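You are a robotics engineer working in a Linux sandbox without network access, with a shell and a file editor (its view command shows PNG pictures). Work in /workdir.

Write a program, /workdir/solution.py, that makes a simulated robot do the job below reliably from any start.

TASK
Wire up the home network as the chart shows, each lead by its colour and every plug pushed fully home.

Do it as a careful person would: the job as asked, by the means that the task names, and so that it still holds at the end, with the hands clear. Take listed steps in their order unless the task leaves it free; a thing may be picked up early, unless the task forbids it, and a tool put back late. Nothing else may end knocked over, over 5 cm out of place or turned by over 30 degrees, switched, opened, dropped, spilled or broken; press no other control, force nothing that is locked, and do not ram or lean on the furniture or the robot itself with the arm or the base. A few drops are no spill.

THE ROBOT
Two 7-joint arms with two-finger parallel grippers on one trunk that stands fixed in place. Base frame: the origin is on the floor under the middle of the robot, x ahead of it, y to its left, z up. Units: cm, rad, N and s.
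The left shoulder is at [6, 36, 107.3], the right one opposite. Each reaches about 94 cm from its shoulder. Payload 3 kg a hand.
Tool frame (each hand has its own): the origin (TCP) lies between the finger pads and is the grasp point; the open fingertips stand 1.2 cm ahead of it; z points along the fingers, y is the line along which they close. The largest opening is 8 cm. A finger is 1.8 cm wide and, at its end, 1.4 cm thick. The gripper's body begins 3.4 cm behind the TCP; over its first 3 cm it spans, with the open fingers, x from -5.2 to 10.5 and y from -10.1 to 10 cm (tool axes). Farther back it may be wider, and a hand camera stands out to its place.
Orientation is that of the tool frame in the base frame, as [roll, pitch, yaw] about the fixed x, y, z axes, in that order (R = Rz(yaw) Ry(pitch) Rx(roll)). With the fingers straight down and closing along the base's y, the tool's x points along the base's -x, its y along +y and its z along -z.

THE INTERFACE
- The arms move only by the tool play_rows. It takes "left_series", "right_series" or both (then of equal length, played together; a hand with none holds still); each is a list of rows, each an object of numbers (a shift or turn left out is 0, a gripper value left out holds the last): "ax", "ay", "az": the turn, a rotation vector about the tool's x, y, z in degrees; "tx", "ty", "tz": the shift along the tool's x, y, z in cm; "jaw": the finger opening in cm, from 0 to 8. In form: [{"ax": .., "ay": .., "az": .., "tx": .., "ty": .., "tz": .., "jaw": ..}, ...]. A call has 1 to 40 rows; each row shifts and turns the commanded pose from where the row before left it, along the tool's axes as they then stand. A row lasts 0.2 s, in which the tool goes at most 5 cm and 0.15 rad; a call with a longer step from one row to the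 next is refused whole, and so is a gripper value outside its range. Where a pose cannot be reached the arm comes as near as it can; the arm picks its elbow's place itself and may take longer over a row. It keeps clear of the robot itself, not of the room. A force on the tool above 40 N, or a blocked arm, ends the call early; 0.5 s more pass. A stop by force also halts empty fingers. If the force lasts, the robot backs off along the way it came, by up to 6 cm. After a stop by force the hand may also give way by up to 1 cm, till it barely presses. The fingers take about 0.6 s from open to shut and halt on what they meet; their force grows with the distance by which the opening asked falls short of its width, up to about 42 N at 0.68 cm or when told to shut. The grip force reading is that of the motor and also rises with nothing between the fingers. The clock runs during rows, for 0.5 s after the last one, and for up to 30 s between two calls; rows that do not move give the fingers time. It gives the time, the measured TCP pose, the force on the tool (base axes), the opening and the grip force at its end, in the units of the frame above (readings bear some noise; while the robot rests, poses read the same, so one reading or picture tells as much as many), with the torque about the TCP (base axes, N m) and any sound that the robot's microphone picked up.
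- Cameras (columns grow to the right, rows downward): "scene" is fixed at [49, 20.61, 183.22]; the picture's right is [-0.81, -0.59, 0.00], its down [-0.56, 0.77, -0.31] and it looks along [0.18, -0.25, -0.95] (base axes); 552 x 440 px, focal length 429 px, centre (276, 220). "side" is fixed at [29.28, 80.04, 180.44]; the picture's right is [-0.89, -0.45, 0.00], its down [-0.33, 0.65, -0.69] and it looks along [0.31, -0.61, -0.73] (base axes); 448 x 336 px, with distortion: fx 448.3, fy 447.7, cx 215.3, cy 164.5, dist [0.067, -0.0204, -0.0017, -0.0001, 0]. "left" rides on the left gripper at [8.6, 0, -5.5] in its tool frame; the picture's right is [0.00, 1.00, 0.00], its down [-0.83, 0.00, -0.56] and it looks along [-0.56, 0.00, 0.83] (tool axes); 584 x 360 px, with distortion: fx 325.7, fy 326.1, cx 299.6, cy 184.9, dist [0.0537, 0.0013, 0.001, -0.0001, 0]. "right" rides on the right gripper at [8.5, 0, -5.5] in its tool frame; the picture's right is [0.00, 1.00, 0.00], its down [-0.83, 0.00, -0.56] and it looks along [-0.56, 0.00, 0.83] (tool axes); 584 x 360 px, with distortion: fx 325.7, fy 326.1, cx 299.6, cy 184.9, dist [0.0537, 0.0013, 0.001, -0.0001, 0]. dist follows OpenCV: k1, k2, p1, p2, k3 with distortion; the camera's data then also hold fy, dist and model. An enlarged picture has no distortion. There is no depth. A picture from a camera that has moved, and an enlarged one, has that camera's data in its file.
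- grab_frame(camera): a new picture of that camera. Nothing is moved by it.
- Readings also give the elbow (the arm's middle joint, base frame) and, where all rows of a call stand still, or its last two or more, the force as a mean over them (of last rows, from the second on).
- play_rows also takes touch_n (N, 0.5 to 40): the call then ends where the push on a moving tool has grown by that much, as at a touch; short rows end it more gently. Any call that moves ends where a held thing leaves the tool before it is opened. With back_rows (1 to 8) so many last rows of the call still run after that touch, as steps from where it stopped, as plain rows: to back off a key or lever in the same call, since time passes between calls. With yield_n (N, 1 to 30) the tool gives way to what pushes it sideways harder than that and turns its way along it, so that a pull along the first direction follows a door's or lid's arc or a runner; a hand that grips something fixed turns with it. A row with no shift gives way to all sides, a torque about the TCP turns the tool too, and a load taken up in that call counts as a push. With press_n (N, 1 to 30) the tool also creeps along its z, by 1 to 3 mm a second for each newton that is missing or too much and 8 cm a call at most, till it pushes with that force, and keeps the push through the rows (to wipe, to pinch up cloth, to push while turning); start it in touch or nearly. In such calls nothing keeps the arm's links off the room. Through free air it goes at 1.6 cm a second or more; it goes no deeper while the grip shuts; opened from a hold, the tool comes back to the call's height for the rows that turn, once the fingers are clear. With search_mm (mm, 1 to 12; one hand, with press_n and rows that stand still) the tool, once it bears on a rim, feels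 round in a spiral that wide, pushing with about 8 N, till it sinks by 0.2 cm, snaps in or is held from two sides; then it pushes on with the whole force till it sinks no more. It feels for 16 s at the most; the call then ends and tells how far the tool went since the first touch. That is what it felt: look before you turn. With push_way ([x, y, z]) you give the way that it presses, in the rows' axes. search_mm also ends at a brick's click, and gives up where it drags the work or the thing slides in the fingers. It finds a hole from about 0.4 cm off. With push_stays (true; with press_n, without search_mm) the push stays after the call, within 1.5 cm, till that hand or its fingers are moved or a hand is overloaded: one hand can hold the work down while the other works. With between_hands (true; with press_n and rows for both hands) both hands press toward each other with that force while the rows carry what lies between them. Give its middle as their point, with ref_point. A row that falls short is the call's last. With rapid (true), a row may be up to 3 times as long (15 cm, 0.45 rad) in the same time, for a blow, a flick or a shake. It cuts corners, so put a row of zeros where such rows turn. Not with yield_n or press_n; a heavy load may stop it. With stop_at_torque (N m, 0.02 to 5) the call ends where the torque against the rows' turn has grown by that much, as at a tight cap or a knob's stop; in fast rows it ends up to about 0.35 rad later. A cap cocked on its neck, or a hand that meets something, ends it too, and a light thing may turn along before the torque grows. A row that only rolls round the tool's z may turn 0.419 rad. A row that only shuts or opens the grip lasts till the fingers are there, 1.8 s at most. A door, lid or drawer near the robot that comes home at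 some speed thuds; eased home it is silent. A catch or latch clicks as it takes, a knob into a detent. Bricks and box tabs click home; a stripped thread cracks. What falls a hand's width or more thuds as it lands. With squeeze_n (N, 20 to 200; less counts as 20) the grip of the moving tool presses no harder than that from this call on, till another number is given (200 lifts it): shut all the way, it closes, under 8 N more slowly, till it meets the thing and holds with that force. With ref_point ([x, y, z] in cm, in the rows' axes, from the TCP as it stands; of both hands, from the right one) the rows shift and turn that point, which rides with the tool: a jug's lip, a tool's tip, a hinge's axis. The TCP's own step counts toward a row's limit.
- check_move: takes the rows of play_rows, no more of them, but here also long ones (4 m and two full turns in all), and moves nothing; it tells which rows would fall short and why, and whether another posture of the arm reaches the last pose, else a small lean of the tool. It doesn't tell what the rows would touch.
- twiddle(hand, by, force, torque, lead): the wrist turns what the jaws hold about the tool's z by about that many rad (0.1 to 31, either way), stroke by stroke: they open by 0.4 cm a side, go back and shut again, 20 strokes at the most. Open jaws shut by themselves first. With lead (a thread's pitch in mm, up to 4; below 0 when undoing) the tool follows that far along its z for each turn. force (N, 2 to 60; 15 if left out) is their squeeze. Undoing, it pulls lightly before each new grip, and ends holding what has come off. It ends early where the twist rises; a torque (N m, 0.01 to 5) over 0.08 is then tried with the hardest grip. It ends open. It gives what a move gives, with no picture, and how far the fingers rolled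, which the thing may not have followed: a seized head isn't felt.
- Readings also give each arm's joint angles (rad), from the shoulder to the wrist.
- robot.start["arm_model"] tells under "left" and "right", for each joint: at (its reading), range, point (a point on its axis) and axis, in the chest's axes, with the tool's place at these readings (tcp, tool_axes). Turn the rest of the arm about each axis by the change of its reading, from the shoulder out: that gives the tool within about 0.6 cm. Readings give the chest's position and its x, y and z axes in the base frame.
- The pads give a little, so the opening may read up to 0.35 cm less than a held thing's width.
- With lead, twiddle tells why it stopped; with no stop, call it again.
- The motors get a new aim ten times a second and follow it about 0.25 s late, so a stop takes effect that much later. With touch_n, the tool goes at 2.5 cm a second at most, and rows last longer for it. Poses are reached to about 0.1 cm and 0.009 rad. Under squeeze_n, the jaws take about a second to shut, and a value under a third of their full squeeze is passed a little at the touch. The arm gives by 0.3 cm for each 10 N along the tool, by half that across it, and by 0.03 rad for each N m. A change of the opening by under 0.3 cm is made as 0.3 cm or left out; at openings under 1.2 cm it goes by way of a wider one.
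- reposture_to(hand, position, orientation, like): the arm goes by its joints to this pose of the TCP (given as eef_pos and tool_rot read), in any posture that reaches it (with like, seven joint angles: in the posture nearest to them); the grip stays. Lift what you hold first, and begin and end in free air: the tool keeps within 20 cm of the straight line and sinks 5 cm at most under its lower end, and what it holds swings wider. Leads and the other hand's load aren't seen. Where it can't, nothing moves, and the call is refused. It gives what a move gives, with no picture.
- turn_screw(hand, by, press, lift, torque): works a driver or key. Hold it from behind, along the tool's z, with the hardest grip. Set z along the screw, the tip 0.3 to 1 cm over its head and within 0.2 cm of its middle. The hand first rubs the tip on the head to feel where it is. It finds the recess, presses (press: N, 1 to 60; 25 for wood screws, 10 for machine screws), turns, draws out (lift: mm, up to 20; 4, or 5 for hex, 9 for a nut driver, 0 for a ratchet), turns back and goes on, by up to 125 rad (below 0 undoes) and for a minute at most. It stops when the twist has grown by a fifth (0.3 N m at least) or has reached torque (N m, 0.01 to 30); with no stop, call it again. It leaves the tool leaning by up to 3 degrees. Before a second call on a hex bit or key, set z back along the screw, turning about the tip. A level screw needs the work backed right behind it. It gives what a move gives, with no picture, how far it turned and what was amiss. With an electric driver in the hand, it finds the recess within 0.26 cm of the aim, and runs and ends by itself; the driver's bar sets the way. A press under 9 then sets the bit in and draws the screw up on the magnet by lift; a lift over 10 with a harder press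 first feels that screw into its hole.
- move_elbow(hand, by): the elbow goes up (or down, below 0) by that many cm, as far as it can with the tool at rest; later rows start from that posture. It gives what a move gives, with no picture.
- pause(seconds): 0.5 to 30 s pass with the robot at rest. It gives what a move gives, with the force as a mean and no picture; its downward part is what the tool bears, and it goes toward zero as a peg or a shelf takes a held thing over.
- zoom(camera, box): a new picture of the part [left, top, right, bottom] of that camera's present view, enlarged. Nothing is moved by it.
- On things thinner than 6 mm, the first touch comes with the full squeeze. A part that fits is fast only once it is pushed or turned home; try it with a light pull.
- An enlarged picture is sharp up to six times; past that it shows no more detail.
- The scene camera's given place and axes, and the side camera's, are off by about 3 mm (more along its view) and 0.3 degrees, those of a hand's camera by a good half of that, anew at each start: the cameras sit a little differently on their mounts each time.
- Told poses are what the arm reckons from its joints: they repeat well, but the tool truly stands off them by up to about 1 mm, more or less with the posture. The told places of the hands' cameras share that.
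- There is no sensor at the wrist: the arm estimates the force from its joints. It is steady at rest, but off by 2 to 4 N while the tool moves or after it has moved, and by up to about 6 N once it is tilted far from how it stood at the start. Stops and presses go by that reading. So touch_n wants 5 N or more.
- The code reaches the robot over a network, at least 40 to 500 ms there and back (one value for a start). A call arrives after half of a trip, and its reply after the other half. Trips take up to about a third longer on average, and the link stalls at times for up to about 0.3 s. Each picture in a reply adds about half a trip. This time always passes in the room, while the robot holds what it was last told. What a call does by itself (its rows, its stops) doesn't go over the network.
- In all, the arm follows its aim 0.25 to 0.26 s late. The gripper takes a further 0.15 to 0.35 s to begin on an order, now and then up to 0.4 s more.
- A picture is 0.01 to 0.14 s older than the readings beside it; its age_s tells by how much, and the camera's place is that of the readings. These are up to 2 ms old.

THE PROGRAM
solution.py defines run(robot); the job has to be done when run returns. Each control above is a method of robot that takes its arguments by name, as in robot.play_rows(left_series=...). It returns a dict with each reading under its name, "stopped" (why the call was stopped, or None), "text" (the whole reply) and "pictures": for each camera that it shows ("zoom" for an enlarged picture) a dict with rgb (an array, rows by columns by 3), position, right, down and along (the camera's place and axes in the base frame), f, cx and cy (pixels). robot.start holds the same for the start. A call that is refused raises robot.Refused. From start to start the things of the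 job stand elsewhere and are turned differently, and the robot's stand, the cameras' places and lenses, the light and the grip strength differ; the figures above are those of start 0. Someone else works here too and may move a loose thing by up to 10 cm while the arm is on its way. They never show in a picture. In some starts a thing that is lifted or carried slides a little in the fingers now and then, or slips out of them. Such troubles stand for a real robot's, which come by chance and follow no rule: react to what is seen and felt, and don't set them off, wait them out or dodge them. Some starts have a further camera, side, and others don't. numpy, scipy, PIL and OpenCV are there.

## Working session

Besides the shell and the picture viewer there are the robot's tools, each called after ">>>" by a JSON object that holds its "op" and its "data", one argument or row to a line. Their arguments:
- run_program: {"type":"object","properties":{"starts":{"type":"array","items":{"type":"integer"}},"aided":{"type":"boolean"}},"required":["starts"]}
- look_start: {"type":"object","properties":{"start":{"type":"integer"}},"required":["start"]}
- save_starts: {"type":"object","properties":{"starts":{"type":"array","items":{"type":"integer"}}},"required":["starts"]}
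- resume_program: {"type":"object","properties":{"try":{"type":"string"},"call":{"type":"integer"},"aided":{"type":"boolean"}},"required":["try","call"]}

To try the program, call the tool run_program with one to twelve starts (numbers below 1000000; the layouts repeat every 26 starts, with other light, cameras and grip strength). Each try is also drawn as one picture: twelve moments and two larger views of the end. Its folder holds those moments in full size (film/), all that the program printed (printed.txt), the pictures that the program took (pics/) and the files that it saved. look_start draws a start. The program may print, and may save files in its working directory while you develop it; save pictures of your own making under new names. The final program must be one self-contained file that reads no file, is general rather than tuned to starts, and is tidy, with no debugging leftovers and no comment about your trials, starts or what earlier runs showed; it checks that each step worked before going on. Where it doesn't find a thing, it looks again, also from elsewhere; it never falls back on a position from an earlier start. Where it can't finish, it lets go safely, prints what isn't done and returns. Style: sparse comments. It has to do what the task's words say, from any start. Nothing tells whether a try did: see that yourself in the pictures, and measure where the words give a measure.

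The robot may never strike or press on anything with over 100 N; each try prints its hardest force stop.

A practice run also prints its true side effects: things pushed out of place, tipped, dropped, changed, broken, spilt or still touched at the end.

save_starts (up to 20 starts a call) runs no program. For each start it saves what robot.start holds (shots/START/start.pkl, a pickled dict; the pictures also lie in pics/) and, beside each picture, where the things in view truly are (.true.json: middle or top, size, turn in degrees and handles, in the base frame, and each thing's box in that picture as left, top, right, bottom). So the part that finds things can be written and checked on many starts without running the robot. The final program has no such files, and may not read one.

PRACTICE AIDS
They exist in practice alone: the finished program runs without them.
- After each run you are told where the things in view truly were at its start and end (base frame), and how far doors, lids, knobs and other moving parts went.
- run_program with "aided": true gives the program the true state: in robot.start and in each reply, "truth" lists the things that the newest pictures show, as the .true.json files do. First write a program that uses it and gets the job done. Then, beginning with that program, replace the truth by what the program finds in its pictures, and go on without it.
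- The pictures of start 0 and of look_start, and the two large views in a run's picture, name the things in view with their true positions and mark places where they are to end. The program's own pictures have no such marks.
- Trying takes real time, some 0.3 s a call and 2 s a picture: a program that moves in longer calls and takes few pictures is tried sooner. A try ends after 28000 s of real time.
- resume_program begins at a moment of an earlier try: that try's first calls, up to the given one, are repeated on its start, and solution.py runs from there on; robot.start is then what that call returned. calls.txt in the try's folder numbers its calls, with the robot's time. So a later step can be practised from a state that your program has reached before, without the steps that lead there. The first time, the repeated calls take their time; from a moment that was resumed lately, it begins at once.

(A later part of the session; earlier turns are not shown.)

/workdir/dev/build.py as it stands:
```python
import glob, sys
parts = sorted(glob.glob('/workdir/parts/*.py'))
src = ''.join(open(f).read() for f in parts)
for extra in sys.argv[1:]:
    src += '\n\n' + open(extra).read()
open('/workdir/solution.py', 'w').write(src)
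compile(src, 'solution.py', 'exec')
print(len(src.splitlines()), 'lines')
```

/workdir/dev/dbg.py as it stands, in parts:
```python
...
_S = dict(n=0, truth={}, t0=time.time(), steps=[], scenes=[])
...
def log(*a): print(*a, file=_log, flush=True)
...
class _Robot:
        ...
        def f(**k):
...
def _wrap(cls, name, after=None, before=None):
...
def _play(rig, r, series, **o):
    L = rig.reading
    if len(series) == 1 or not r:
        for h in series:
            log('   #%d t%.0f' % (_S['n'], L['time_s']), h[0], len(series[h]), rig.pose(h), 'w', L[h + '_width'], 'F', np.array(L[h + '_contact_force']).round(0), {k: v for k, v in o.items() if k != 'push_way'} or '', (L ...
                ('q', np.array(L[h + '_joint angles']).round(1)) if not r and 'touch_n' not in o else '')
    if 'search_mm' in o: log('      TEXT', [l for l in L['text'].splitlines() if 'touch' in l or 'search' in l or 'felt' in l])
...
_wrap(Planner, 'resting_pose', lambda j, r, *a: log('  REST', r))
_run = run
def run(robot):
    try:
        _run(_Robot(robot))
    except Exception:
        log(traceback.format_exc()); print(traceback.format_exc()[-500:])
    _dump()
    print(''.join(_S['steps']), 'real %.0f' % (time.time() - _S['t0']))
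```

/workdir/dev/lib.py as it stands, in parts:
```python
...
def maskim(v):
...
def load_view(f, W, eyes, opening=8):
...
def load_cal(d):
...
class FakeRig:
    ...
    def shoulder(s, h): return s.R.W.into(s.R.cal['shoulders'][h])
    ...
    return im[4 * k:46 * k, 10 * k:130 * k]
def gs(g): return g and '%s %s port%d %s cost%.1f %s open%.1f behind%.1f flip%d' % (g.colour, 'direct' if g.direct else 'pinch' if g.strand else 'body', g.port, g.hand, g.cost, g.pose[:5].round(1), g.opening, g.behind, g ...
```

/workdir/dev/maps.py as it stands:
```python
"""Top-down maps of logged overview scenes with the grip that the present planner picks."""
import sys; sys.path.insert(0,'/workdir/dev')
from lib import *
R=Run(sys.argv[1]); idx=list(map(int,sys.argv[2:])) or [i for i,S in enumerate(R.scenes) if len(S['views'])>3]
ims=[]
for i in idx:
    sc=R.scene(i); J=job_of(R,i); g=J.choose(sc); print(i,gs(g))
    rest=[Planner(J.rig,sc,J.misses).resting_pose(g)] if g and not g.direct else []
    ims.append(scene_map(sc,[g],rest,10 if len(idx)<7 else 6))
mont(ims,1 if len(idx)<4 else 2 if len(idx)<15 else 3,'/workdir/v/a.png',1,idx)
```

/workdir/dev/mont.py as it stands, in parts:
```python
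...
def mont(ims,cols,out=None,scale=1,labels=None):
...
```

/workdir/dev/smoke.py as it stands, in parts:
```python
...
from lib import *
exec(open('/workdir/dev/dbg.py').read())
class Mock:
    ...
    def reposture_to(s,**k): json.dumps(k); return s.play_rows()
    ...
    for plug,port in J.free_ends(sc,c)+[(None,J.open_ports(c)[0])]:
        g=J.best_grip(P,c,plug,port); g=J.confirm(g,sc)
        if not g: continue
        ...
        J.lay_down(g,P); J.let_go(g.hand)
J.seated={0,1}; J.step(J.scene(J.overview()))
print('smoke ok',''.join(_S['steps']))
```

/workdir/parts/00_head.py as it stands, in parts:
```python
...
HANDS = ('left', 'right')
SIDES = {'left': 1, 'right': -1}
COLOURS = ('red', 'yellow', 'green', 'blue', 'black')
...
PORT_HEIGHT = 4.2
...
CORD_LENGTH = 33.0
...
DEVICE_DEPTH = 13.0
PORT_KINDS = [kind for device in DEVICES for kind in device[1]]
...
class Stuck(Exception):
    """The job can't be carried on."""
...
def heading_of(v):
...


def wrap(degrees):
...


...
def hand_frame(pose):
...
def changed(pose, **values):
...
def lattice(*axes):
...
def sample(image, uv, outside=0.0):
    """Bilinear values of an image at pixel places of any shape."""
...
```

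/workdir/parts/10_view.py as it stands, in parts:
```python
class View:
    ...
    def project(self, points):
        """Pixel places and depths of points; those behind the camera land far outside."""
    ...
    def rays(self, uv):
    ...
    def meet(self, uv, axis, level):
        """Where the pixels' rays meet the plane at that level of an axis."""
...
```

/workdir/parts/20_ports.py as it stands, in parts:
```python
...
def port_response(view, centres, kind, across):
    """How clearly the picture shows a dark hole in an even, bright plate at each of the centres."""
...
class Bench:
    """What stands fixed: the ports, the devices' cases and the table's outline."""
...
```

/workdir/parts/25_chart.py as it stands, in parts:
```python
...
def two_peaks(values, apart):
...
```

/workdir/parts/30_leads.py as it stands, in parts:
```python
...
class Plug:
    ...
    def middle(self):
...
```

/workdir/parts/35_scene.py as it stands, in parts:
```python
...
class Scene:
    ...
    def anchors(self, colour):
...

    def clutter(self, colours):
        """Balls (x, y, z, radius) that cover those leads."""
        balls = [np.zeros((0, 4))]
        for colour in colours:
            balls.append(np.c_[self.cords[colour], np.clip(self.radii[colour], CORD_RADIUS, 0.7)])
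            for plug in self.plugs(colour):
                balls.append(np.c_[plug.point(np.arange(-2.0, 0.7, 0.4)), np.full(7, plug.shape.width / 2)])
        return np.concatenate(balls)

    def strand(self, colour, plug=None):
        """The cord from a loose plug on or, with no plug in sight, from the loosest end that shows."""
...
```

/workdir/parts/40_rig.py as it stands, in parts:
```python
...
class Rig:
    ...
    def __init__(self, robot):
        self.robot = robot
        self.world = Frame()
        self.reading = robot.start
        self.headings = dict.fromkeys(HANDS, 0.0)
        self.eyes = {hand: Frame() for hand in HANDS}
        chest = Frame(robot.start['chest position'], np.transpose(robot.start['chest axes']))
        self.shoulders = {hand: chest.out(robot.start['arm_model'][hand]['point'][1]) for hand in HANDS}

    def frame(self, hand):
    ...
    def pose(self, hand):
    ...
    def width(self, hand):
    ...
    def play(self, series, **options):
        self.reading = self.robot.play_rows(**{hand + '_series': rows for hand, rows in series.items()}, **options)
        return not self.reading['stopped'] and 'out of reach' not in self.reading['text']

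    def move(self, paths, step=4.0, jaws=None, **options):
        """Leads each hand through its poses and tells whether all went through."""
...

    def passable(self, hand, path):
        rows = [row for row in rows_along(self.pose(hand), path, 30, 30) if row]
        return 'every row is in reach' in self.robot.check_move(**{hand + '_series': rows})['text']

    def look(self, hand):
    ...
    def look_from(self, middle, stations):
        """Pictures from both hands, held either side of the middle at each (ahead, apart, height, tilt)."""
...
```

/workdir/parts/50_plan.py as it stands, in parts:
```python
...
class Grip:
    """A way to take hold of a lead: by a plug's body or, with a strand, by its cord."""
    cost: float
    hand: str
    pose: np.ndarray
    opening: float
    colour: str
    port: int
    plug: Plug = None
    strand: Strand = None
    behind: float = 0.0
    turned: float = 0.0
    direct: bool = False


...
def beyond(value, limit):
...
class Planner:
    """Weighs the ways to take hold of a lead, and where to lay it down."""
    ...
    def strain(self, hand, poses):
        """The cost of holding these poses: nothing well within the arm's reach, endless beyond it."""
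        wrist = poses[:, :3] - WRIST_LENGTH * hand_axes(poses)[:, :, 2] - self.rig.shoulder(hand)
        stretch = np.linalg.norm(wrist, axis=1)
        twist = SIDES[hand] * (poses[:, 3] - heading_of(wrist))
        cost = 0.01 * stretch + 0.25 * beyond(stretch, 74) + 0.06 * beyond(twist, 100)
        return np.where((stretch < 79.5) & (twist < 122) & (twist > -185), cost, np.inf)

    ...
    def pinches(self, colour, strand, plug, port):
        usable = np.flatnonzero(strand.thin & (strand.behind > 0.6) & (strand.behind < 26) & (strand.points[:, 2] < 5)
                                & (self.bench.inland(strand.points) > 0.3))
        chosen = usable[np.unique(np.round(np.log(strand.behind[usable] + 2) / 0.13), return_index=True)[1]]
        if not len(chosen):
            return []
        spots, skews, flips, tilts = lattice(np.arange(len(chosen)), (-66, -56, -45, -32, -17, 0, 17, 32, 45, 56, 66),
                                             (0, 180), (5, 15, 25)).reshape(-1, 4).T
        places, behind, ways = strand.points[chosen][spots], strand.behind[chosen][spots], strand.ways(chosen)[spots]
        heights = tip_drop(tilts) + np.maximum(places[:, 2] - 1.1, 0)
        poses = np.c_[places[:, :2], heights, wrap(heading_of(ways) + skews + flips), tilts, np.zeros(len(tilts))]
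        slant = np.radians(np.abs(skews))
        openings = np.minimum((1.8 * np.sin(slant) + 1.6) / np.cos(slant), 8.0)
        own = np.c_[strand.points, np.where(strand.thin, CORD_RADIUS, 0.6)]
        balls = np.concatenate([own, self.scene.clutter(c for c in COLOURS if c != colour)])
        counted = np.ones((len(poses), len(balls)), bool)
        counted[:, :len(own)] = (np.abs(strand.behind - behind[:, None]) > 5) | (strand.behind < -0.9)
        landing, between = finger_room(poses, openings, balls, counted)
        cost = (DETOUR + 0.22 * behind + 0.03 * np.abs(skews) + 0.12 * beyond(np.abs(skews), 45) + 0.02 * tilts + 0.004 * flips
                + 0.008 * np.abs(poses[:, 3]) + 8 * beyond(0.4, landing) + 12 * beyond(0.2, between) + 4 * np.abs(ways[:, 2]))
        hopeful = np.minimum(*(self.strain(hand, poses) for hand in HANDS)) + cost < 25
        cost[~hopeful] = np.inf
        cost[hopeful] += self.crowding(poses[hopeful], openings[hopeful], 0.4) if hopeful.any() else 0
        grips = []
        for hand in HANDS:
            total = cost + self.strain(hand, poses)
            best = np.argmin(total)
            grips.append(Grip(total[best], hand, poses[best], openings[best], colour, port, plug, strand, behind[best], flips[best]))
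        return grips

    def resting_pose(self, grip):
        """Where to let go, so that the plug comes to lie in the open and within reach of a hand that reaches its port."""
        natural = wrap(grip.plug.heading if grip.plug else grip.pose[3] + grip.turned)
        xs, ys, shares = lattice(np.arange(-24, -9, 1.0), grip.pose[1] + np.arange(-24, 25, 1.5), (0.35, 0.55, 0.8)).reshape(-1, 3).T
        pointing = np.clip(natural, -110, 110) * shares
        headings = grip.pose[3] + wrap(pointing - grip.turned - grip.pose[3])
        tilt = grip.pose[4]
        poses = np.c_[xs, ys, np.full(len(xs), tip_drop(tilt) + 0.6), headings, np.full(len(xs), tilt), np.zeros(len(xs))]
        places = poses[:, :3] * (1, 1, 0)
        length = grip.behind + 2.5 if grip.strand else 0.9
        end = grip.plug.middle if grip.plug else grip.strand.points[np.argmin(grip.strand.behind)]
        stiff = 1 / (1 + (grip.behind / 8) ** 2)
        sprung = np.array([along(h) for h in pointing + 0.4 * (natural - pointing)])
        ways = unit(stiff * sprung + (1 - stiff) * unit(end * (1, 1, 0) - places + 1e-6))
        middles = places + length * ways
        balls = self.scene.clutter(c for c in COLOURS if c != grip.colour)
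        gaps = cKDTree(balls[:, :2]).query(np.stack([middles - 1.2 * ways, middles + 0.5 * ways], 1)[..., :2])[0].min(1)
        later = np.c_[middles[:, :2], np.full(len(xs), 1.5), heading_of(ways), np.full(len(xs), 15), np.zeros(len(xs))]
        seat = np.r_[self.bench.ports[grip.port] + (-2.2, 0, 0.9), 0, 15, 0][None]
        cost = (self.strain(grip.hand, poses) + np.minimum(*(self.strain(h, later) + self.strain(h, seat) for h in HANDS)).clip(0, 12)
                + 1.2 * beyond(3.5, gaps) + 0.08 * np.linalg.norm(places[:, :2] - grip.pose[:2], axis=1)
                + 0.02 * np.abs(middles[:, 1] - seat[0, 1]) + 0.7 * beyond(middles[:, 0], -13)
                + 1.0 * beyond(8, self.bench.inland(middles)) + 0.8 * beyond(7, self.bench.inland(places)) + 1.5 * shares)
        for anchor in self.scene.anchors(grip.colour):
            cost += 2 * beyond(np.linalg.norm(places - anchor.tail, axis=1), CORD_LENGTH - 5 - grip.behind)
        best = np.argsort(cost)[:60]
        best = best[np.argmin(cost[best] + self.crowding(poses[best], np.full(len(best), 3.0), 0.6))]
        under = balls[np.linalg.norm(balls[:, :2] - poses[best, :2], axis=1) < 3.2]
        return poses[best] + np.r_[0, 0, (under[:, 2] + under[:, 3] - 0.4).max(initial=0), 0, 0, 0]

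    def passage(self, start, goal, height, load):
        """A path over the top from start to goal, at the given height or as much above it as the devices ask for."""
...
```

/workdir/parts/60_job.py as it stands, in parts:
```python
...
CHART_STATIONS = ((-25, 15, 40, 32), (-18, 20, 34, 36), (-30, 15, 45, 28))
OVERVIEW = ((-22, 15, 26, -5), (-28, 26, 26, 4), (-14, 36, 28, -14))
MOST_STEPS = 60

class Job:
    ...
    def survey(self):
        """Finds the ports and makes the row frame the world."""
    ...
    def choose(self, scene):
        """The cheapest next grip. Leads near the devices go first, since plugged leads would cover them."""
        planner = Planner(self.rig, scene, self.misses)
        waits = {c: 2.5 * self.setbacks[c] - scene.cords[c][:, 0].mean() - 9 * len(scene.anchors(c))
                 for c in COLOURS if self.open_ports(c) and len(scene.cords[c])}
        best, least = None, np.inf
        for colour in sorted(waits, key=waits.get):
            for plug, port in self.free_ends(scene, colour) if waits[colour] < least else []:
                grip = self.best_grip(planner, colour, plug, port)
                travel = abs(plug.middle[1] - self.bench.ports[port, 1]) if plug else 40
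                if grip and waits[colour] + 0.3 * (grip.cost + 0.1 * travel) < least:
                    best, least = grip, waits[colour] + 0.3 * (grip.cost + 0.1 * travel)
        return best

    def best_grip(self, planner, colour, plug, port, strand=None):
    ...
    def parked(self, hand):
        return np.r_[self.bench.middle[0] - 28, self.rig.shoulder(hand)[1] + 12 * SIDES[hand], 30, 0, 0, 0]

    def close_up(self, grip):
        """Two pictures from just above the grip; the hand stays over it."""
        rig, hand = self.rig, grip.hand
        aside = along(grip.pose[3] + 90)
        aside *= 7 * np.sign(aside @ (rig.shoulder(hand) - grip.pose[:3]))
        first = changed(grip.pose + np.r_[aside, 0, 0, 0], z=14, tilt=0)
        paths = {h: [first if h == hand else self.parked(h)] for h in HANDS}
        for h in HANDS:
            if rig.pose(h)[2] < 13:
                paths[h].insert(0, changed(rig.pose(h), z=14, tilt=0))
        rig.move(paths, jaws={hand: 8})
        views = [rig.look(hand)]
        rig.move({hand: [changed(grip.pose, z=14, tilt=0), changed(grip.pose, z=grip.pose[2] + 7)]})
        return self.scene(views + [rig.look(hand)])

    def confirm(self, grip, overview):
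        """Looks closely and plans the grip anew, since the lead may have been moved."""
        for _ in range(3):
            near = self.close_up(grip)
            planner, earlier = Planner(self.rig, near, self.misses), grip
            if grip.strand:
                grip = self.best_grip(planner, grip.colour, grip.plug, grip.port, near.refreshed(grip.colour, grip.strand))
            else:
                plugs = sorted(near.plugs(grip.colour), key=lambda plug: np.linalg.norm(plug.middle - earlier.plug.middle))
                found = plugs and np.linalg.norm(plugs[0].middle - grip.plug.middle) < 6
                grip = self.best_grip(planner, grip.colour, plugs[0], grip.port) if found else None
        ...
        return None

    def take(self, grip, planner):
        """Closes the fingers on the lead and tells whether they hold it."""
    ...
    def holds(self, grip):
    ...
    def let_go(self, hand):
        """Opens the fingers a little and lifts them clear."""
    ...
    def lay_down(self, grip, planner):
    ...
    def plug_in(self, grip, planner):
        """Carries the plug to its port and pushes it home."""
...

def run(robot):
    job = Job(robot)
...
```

View /workdir/v/a.png

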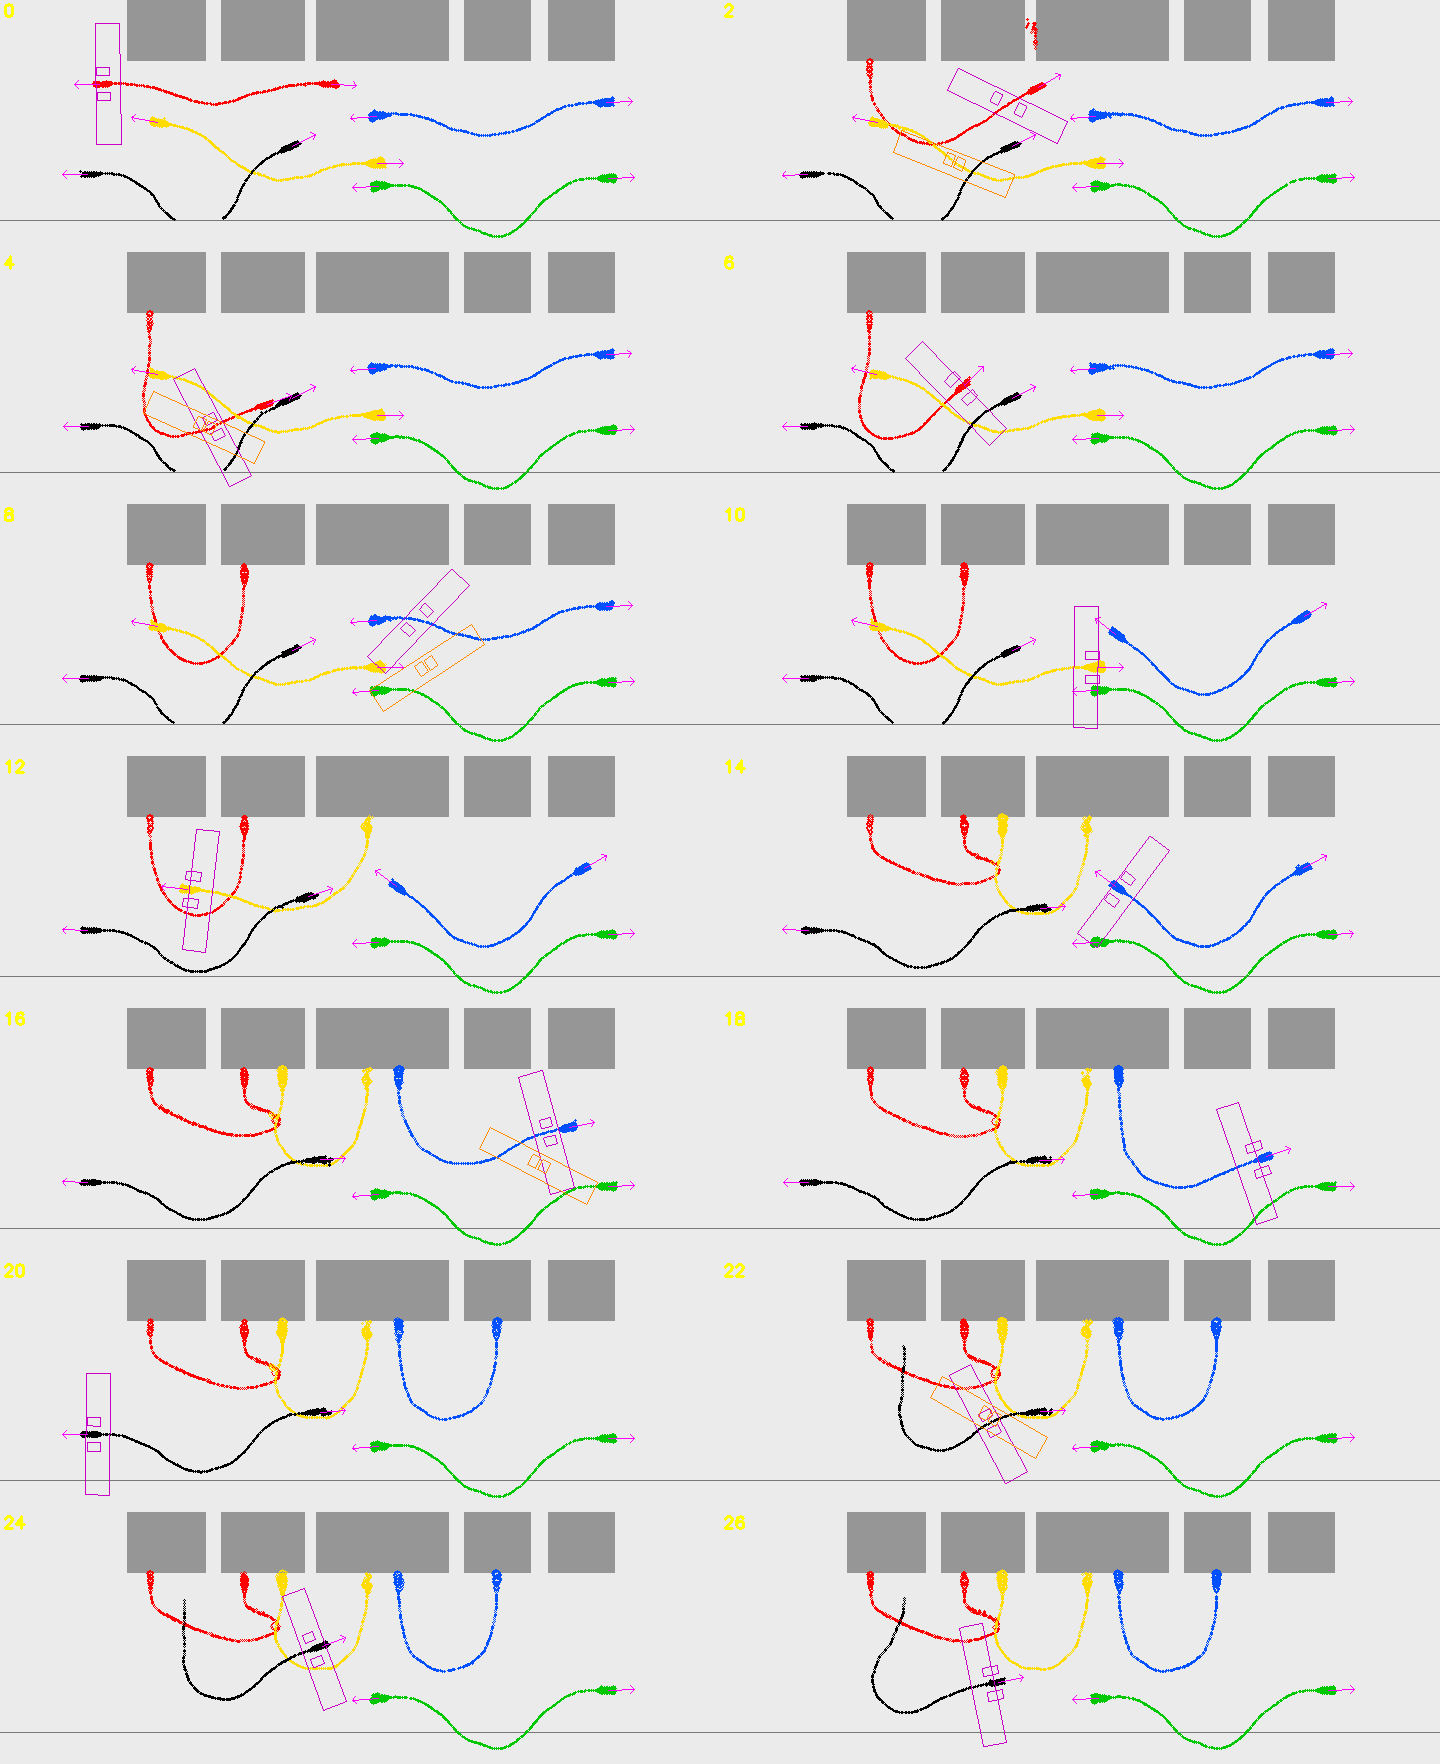

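```bash
cd /workdir; python3 - <<'E'
def sub(f,*pairs):
    s=open('parts/'+f).read()
    for a,b in zip(pairs[::2],pairs[1::2]):
        assert s.count(a)==1,(f,a,s.count(a)); s=s.replace(a,b)
    open('parts/'+f,'w').write(s)
open('dev/edit.py','w').write('''def sub(f,*pairs):
    p=f if f.startswith('/') else '/workdir/parts/'+f
    s=open(p).read()
    for a,b in zip(pairs[::2],pairs[1::2]):
        assert s.count(a)==1,(f,a,s.count(a)); s=s.replace(a,b)
    open(p,'w').write(s)
def between(f,a,b,new):
    p=f if f.startswith('/') else '/workdir/parts/'+f
    s=open(p).read(); i=s.index(a); j=s.index(b,i) if b else len(s)
    open(p,'w').write(s[:i]+new+s[j:])
''')
exec(open('dev/edit.py').read())
sub('40_rig.py',
"        self.headings = dict.fromkeys(HANDS, 0.0)\n","        self.sounds = ''\n        self.headings = dict.fromkeys(HANDS, 0.0)\n",
"        return not self.reading['stopped'] and","        self.sounds += str(self.reading.get('heard') or '')\n        return not self.reading['stopped'] and",
"    def passable(self, hand, path):",'''    def awkward(self, hand):
        """Whether the elbow has swung far to one side."""
        return abs(self.reading[hand + '_joint angles'][2]) > 1.1

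    def reposture(self, hand, pose):
        """Goes to the pose with the elbow up, as at the start."""
        goal = self.world @ hand_frame(pose)
        try:
            self.reading = self.robot.reposture_to(hand=hand, position=goal.origin.tolist(), like=self.robot.start[hand + '_joint angles'],
                                                   orientation=Rotation.from_matrix(goal.axes).as_euler('xyz').tolist())
            self.headings[hand] = pose[3]
        except self.robot.Refused:
            pass

    def passable(self, hand, path):''')
sub('35_scene.py',
"    def clutter(self, colours):",'''    def still_seated(self, port):
        """Whether the port's hole is covered and its lead's cord comes out of it."""
        place = self.bench.ports[port][None]
        for view in self.views:
            in_sight = sample(view.blind.astype(np.float32), view.project(place)[0], 1.0)[0] < 0.1
            if in_sight and port_response(view, place, PORT_KINDS[port], Y)[0] > 0.4:
                return False
        return np.linalg.norm(self.cords[self.seated[port].colour] - (place - 5 * X), axis=1).min(initial=9) < 3

    def clutter(self, colours):''')
sub('50_plan.py',
"    turned: float = 0.0\n","    flip: float = 0.0\n    skew: float = 0.0\n",
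"        cost = 0.01 * stretch + 0.25 * beyond(stretch, 74) + 0.06 * beyond(twist, 100)\n",
"        cost = 0.01 * stretch + 0.25 * beyond(stretch, 74) + 0.06 * beyond(twist, 100) + 0.08 * beyond(-SIDES[hand] * wrist[:, 1], 42)\n",
"        usable = np.flatnonzero(strand.thin & (strand.behind > 0.6) & (strand.behind < 26) & (strand.points[:, 2] < 5)\n",
"        farthest = CORD_LENGTH - (14 if self.scene.anchors(colour) else 5)\n        usable = np.flatnonzero(strand.thin & (strand.behind > 0.6) & (strand.behind < farthest) & (strand.points[:, 2] < 5)\n",
"            grips.append(Grip(total[best], hand, poses[best], openings[best], colour, port, plug, strand, behind[best], flips[best]))\n",
"            grips.append(Grip(total[best], hand, poses[best], openings[best], colour, port, plug, strand,\n                              behind[best], flips[best], skews[best]))\n",
"        natural = wrap(grip.plug.heading if grip.plug else grip.pose[3] + grip.turned)\n",
"        natural = wrap(grip.plug.heading if grip.plug else grip.pose[3] + grip.flip - grip.skew)\n        stiff = 1 / (1 + (grip.behind / 8) ** 2)\n",
"        headings = grip.pose[3] + wrap(pointing - grip.turned - grip.pose[3])\n",
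"        headings = grip.pose[3] - grip.skew + stiff * (pointing - natural)\n",
"        stiff = 1 / (1 + (grip.behind / 8) ** 2)\n        sprung","        sprung")
sub('60_job.py',
"OVERVIEW = ((-22, 15, 26, -5), (-28, 26, 26, 4), (-14, 36, 28, -14))\n",
"OVERVIEW = ((-22, 15, 26, -7), (-27, 26, 24, -12), (-14, 36, 28, -14))\n# Where the overview's middle goes when nothing could be found to take.\nELSEWHERE = ((0, 0, 0), (-7, 9, 0), (5, -9, 2), (-9, -5, -5), (3, 5, -4))\n",
'''                travel = abs(plug.middle[1] - self.bench.ports[port, 1]) if plug else 40
                if grip and waits[colour] + 0.3 * (grip.cost + 0.1 * travel) < least:
                    best, least = grip, waits[colour] + 0.3 * (grip.cost + 0.1 * travel)
''','''                travel = abs(plug.middle[1] - self.bench.ports[port, 1]) if plug else 40
                rank = waits[colour] + 0.3 * grip.cost + 3 * beyond(grip.cost, 9.5) + 0.03 * travel if grip else np.inf
                if rank < least:
                    best, least = grip, rank
''',
"np.r_[self.bench.middle[0] - 28, self.rig.shoulder(hand)[1] + 12 * SIDES[hand], 30, 0, 0, 0]","np.r_[-16, self.rig.shoulder(hand)[1] + 18 * SIDES[hand], 28, 0, -10, 0]",
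"    def confirm(self, grip, overview):","    def confirm(self, grip):")
between('60_job.py',"        rig.look(hand)\n        if not rig.move({hand: planner.passage(rig.pose(hand), before","def run(robot)",'''        if grip.plug.pose.origin[0] > -nose and grip.plug.pose.origin[2] > PORT_HEIGHT - 1:
            rig.move({hand: [rig.pose(hand) - np.r_[(nose + 1) * X, 0, 0, 0]]}, 0.5)
        rig.look(hand)
        if not rig.move({hand: planner.passage(rig.pose(hand), before, 8.0, load)}, 2.5) or not self.holds(grip):
            return False
        rig.look(hand)
        for search in (4, 8):
            rig.sounds = ''
            rig.move({hand: [changed(seat, x=seat[0] - nose - 0.6)]}, 0.5, touch_n=8)
            way = rig.frame(hand).axes.T @ X
            rig.play({hand: [{}] * 5}, press_n=25, search_mm=search, push_way=way.tolist())
            rig.look(hand)
            if rig.sounds.rfind('snap') > rig.sounds.rfind('pop'):
                return True
            rig.move({hand: [changed(rig.pose(hand), x=before[0]), before]}, 1.0)
            rig.look(hand)
            if not self.holds(grip):
                break
        return False

    def step(self, grip, scene):
        colour = grip.colour
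        self.setbacks[colour] += 1
        grip = self.confirm(grip)
        if grip is None:
            return
        planner = Planner(self.rig, scene, self.misses)
        if not self.take(grip, planner):
            self.misses.append(grip.pose)
        elif grip.direct and self.plug_in(grip, planner):
            self.seated.add(grip.port)
            self.setbacks[colour] = 0
        elif self.rig.width(grip.hand) > 0.1:
            self.lay_down(grip, planner)
        self.let_go(grip.hand)

    def mend_postures(self):
        for hand in filter(self.rig.awkward, HANDS):
            self.rig.move({h: [self.parked(h)] for h in HANDS})
            self.rig.reposture(hand, self.parked(hand))

    def overview(self, shift):
        rig = self.rig
        rig.move({hand: [changed(rig.pose(hand), z=max(rig.pose(hand)[2], 22), tilt=0)] for hand in HANDS}, jaws=dict.fromkeys(HANDS, 8))
        self.mend_postures()
        return rig.look_from(self.bench.middle + shift, OVERVIEW)

    def carry_out(self):
        views, fruitless = self.survey(), 0
        for _ in range(MOST_STEPS):
            scene = self.scene(views)
            if not all(map(scene.still_seated, self.seated)):
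                self.seated = set(filter(scene.still_seated, self.seated))
                scene = self.scene(views)
            if len(self.seated) == len(PORT_KINDS):
                return
            self.mend_postures()
            grip = self.choose(scene)
            fruitless = 0 if grip else fruitless + 1
            if fruitless == len(ELSEWHERE):
                raise Stuck('no way was found to take hold of the remaining leads')
            if grip:
                self.step(grip, scene)
            views = self.overview(ELSEWHERE[fruitless])
        raise Stuck('too many attempts failed')


''')
sub('/workdir/dev/dbg.py',"g.behind, g.turned)","g.behind, g.flip)",
"('q', np.array(L[h + '_joint angles']).round(1)) if not r and 'touch_n' not in o else '')","'q%.1f,%.1f,%.1f' % tuple(L[h + '_joint angles'][:3]))",
"(L['stopped'] or '')[:160]","(L['stopped'] or '')[:60 if 'touch_n' in o else 160]",
"_run = run\n","""_wrap(Rig, 'reposture', lambda rig, r, hand, pose: (log('  REPOSTURE', hand, np.array(rig.reading[hand + '_joint angles']), _S['last']['text'][:100].replace('\\n', ' ')), _S['steps'].append(' Q')))
_wrap(Scene, 'still_seated', lambda s, r, port: r or (log('  UNSEATED', port), _S['steps'].append(' U%d' % port)))
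_run = run
""",
"print(''.join(_S['steps']), 'real %.0f' % (time.time() - _S['t0']))","print(''.join(_S['steps']), 'real %.0f' % (time.time() - _S['t0']), 'robot %.0f' % _S['last']['time_s'])")
sub('/workdir/dev/lib.py',"g.behind, g.turned)","g.behind, g.flip)")
sub('/workdir/dev/smoke.py',"J.confirm(g,sc)","J.confirm(g)","J.step(J.scene(J.overview()))","sc=J.scene(J.overview(ELSEWHERE[1])); print(sc.still_seated(0)); J.step(J.choose(sc),sc); J.rig.reposture('left',J.parked('left'))")
E
python3 dev/build.py dev/dbg.py; python3 dev/smoke.py; python3 dev/maps.py data/010_start21 0 4 8 10
```

```text
1386 lines
0 blue pinch port6 right cost9.6 [ -5.4 -51.3   1.5 -22.6  25. ] open5.5 behind2.4 flip180
4 blue direct port6 right cost1.7 [-13.1 -56.1   1.6  93.5  20.7] open3.1 behind0.0 flip0
8 red pinch port2 left cost8.8 [-12.1  -9.8   1.3 -66.1   5. ] open1.6 behind11.7 flip0
10 blue direct port6 right cost1.7 [-13.1 -56.    1.6  93.9  21.5] open3.1 behind0.0 flip0Traceback (most recent call last):
  File "/workdir/dev/smoke.py", line 27, in <module>
    views=J.survey(); sc=J.scene(views); P=Planner(J.rig,sc,[]); g0=J.choose(sc)
  File "<string>", line 1090, in survey
  File "<string>", line 1096, in agreed_chart
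  File "<string>", line 1096, in <genexpr>
  File "<string>", line 480, in read_chart
  File "<string>", line 480, in <genexpr>
IndexError: index 0 is out of bounds for axis 0 with size 0
```

```bash
cd /workdir; cat dev/t4.py; python3 dev/t4.py 2>&1 | tail -25
```

```text
from lib import *
for s in (2,4,5,7,10,15,17,18,21,24):
    d=f'../data/008_start{s}'; W,ports,eyes=load_cal(d)
    F=sorted(glob.glob(d+'/*.png'))
    B=Bench(ports,[load_view(f,W,eyes) for f in F[-2:]])
    for f in F[-8:-6]:
        v=load_view(f,W,eyes); v.blind[:]=0
        c=read_chart(v,B); print(s, c and ''.join(x[0] if x!='black' else 'k' for x in c), end='; ')
Traceback (most recent call last):
  File "/workdir/dev/t4.py", line 3, in <module>
    d=f'../data/008_start{s}'; W,ports,eyes=load_cal(d)
                                            ~~~~~~~~^^^
  File "/workdir/dev/lib.py", line 37, in load_cal
    c=pickle.load(open(d+'/cal.pkl','rb')); return Frame(*c['row']),c['places'],{h:Frame(*e) for h,e in c['eyes'].items()}
                  ~~~~^^^^^^^^^^^^^^^^^^^
FileNotFoundError: [Errno 2] No such file or directory: '../data/008_start2/cal.pkl'
```

```bash
cd /workdir/dev; python3 t4.py 2>&1 | tail -25; echo; ls ../data/008_start7/*.png | xargs -n1 basename | tr '\n' ' '
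```

```text
2 rkrykybgbg; 2 None; 4 rkrykybgbg; 4 None; 5 rkrykybgbg; 5 None; 7 rkrykybgbg; 7 None; 10 rkrykybgbg; 10 None; 15 rkrykybgbg; 15 rkrykybgbg; 17 rkrykybgbg; 17 rkrykybgbg; 18 rkrykybgbg; 18 None; 21 rkrykybgbg; 21 None; 24 rkrykybgbg; 24 None; 
000_left.png 000_right.png 000_scene.png 000_side.png 002_left.png 003_right.png 005_left.png 006_right.png 009_left.png 010_right.png 013_left.png 014_right.png 016_left.png 017_right.png 020_left.png 021_right.png 023_left.png 024_right.png 
```

```bash
cd /workdir/dev; python3 - <<'E'
from lib import *
ims=[]
for s in (7,2):
    d=f'../data/008_start{s}'; W,ports,eyes=load_cal(d)
    F=sorted(glob.glob(d+'/*.png'))
    for f in F[-8:-6]:
        v=load_view(f,W,eyes); v.blind[:]=0; ims.append(np.hstack([v.rgb[...,::-1].astype(np.uint8),maskim(v)]))
mont(ims,1,'../v/a.png')
E
```

```text
(no output)
```

View /workdir/v/a.png

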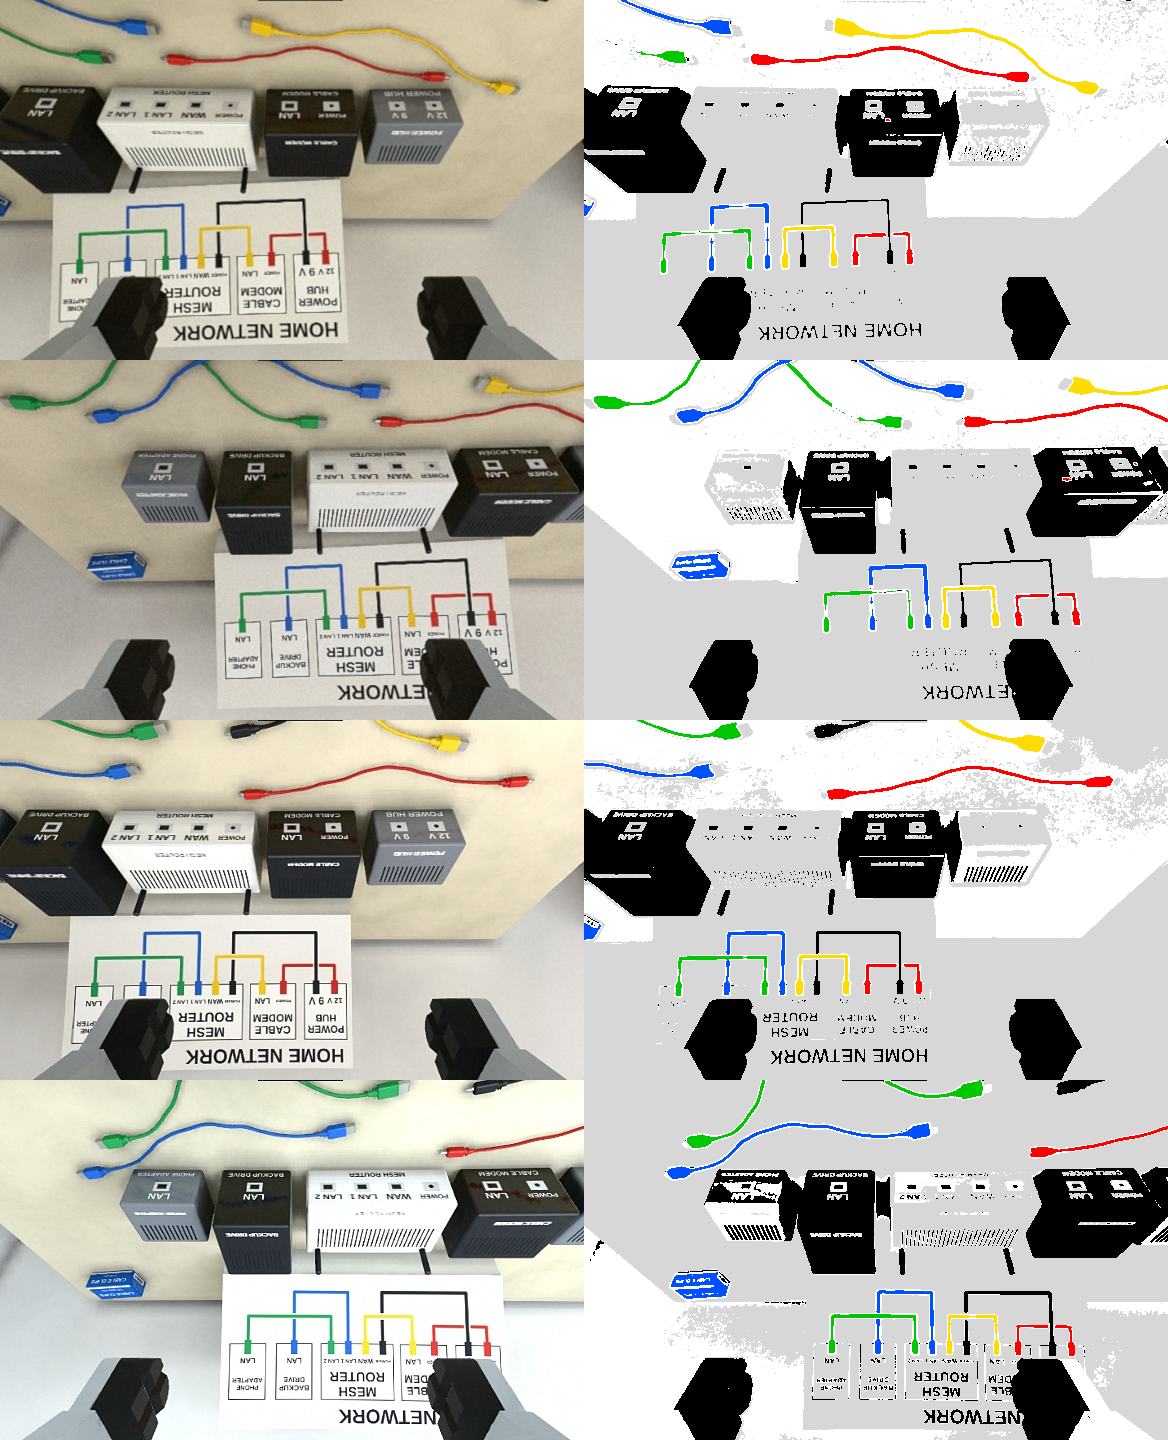

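```bash
cd /workdir/dev; python3 - <<'E'
from lib import *
for s in (7,2):
    d=f'../data/008_start{s}'; W,ports,eyes=load_cal(d)
    F=sorted(glob.glob(d+'/*.png')); bench=Bench(ports,[load_view(f,W,eyes) for f in F[-2:]])
    view=load_view(F[-7],W,eyes); view.blind[:]=0
    behind = view.meet(lattice(*map(np.arange, view.size[::-1]))[..., ::-1], 0, DEVICE_DEPTH + 15)
    board = (behind[..., 2] > 6) & (np.abs(behind[..., 1] - bench.middle[1]) < 55) & ~view.blind
    for c in COLOURS[:4]:
        b=cv2.GaussianBlur((view.masks[c]&board).astype(np.float32),(0,0),2.5)
        print(c,[(p[::-1],b[tuple(p)].round(2),behind[tuple(p)].round()) for p in two_peaks(b,4)])
    print(view.pose.origin, view.meet(np.array([115,205.]),2,2.))
E
```

```text
red [(array([492, 258]), np.float32(0.79), array([ 28., -13.,  18.])), (array([434, 258]), np.float32(0.76), array([ 28., -24.,  18.]))]
yellow [(array([411, 258]), np.float32(0.81), array([ 28., -29.,  18.])), (array([361, 260]), np.float32(0.77), array([ 28., -39.,  18.]))]
green [(array([242, 265]), np.float32(0.68), array([ 28., -63.,  19.])), (array([326, 262]), np.float32(0.68), array([ 28., -46.,  18.]))]
blue [(array([135, 213]), np.float32(0.84), array([ 28., -87.,   7.])), (array([123, 213]), np.float32(0.81), array([ 28., -89.,   7.]))]
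[-35.03 -51.31  41.94] [ 32.71 -94.81   2.  ]
red [(array([487, 267]), np.float32(0.79), array([ 28., -14.,  19.])), (array([434, 267]), np.float32(0.76), array([ 28., -24.,  19.]))]
yellow [(array([365, 267]), np.float32(0.68), array([ 28., -38.,  19.])), (array([412, 267]), np.float32(0.68), array([ 28., -29.,  19.]))]
green [(array([247, 266]), np.float32(0.76), array([ 28., -61.,  19.])), (array([331, 266]), np.float32(0.75), array([ 28., -45.,  19.]))]
blue [(array([135, 212]), np.float32(0.86), array([ 28., -87.,   7.])), (array([120, 213]), np.float32(0.77), array([ 28., -90.,   7.]))]
[-34.77 -50.84  41.93] [ 33.16 -94.73   2.  ]
```

```bash
cd /workdir/dev; python3 - <<'E'
from edit import *
between('25_chart.py',"    line = np.array([spot for c in","    symbols.sort(",'''    spots = [spot[::-1] for c in COLOURS[:4] for spot in peaks(bulk[c])[:5]]
    lines = [symbols_between(a, b, bulk) for a, b in itertools.combinations(spots, 2) if np.linalg.norm(a - b) > 80]
    symbols = max(lines, key=lambda line: sum(strength for strength, _, _ in line), default=[])
    if len(symbols) < len(PORT_KINDS) or min(strength for strength, _, _ in symbols) < 0.4:
        return None
''')
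between('25_chart.py',"    symbols.sort(",None,'''    chart = [colour for _, _, colour in sorted(symbols, key=lambda symbol: -heading_of(view.rays(symbol[1])))]
    return chart if len(set(zip(chart, PORT_KINDS))) == len(COLOURS) else None


def symbols_between(a, b, bulk):
    """Strength, place and colour of each colour's two strongest blots on the line through two places."""
    track = np.linspace(a - 0.3 * (b - a), b + 0.3 * (b - a), int(1.6 * np.linalg.norm(b - a)))
    profiles = {colour: sample(bulk[colour], track) for colour in COLOURS}
    return [(profiles[colour][i], track[i], colour) for colour in COLOURS for i, in peaks(profiles[colour])[:2]]


def peaks(values, apart=8):
    """Places of the local maxima, the highest first."""
    places = np.argwhere((values == ndimage.maximum_filter(values, apart + 1)) & (values > 0.1))
    kept = []
    for place in places[np.argsort(-values[tuple(places.T)])]:
        if all(np.linalg.norm(place - other) > apart for other in kept):
            kept.append(place)
    return kept


''')
E
python3 t4.py; cd ..; python3 dev/build.py dev/dbg.py; python3 dev/smoke.py
```

```text
2 rkrykybgbg; 2 rkrykybgbg; 4 rkrykybgbg; 4 rkrykybgbg; 5 rkrykybgbg; 5 rkrykybgbg; 7 rkrykybgbg; 7 rkrykybgbg; 10 rkrykybgbg; 10 rkrykybgbg; 15 rkrykybgbg; 15 rkrykybgbg; 17 rkrykybgbg; 17 rkrykybgbg; 18 rkrykybgbg; 18 rkrykybgbg; 21 rkrykybgbg; 21 rkrykybgbg; 24 rkrykybgbg; 24 rkrykybgbg; 1394 lines
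False
smoke ok  red~ red~ red~ gre~ gre9!plug gre~ U0 red~ Q
```

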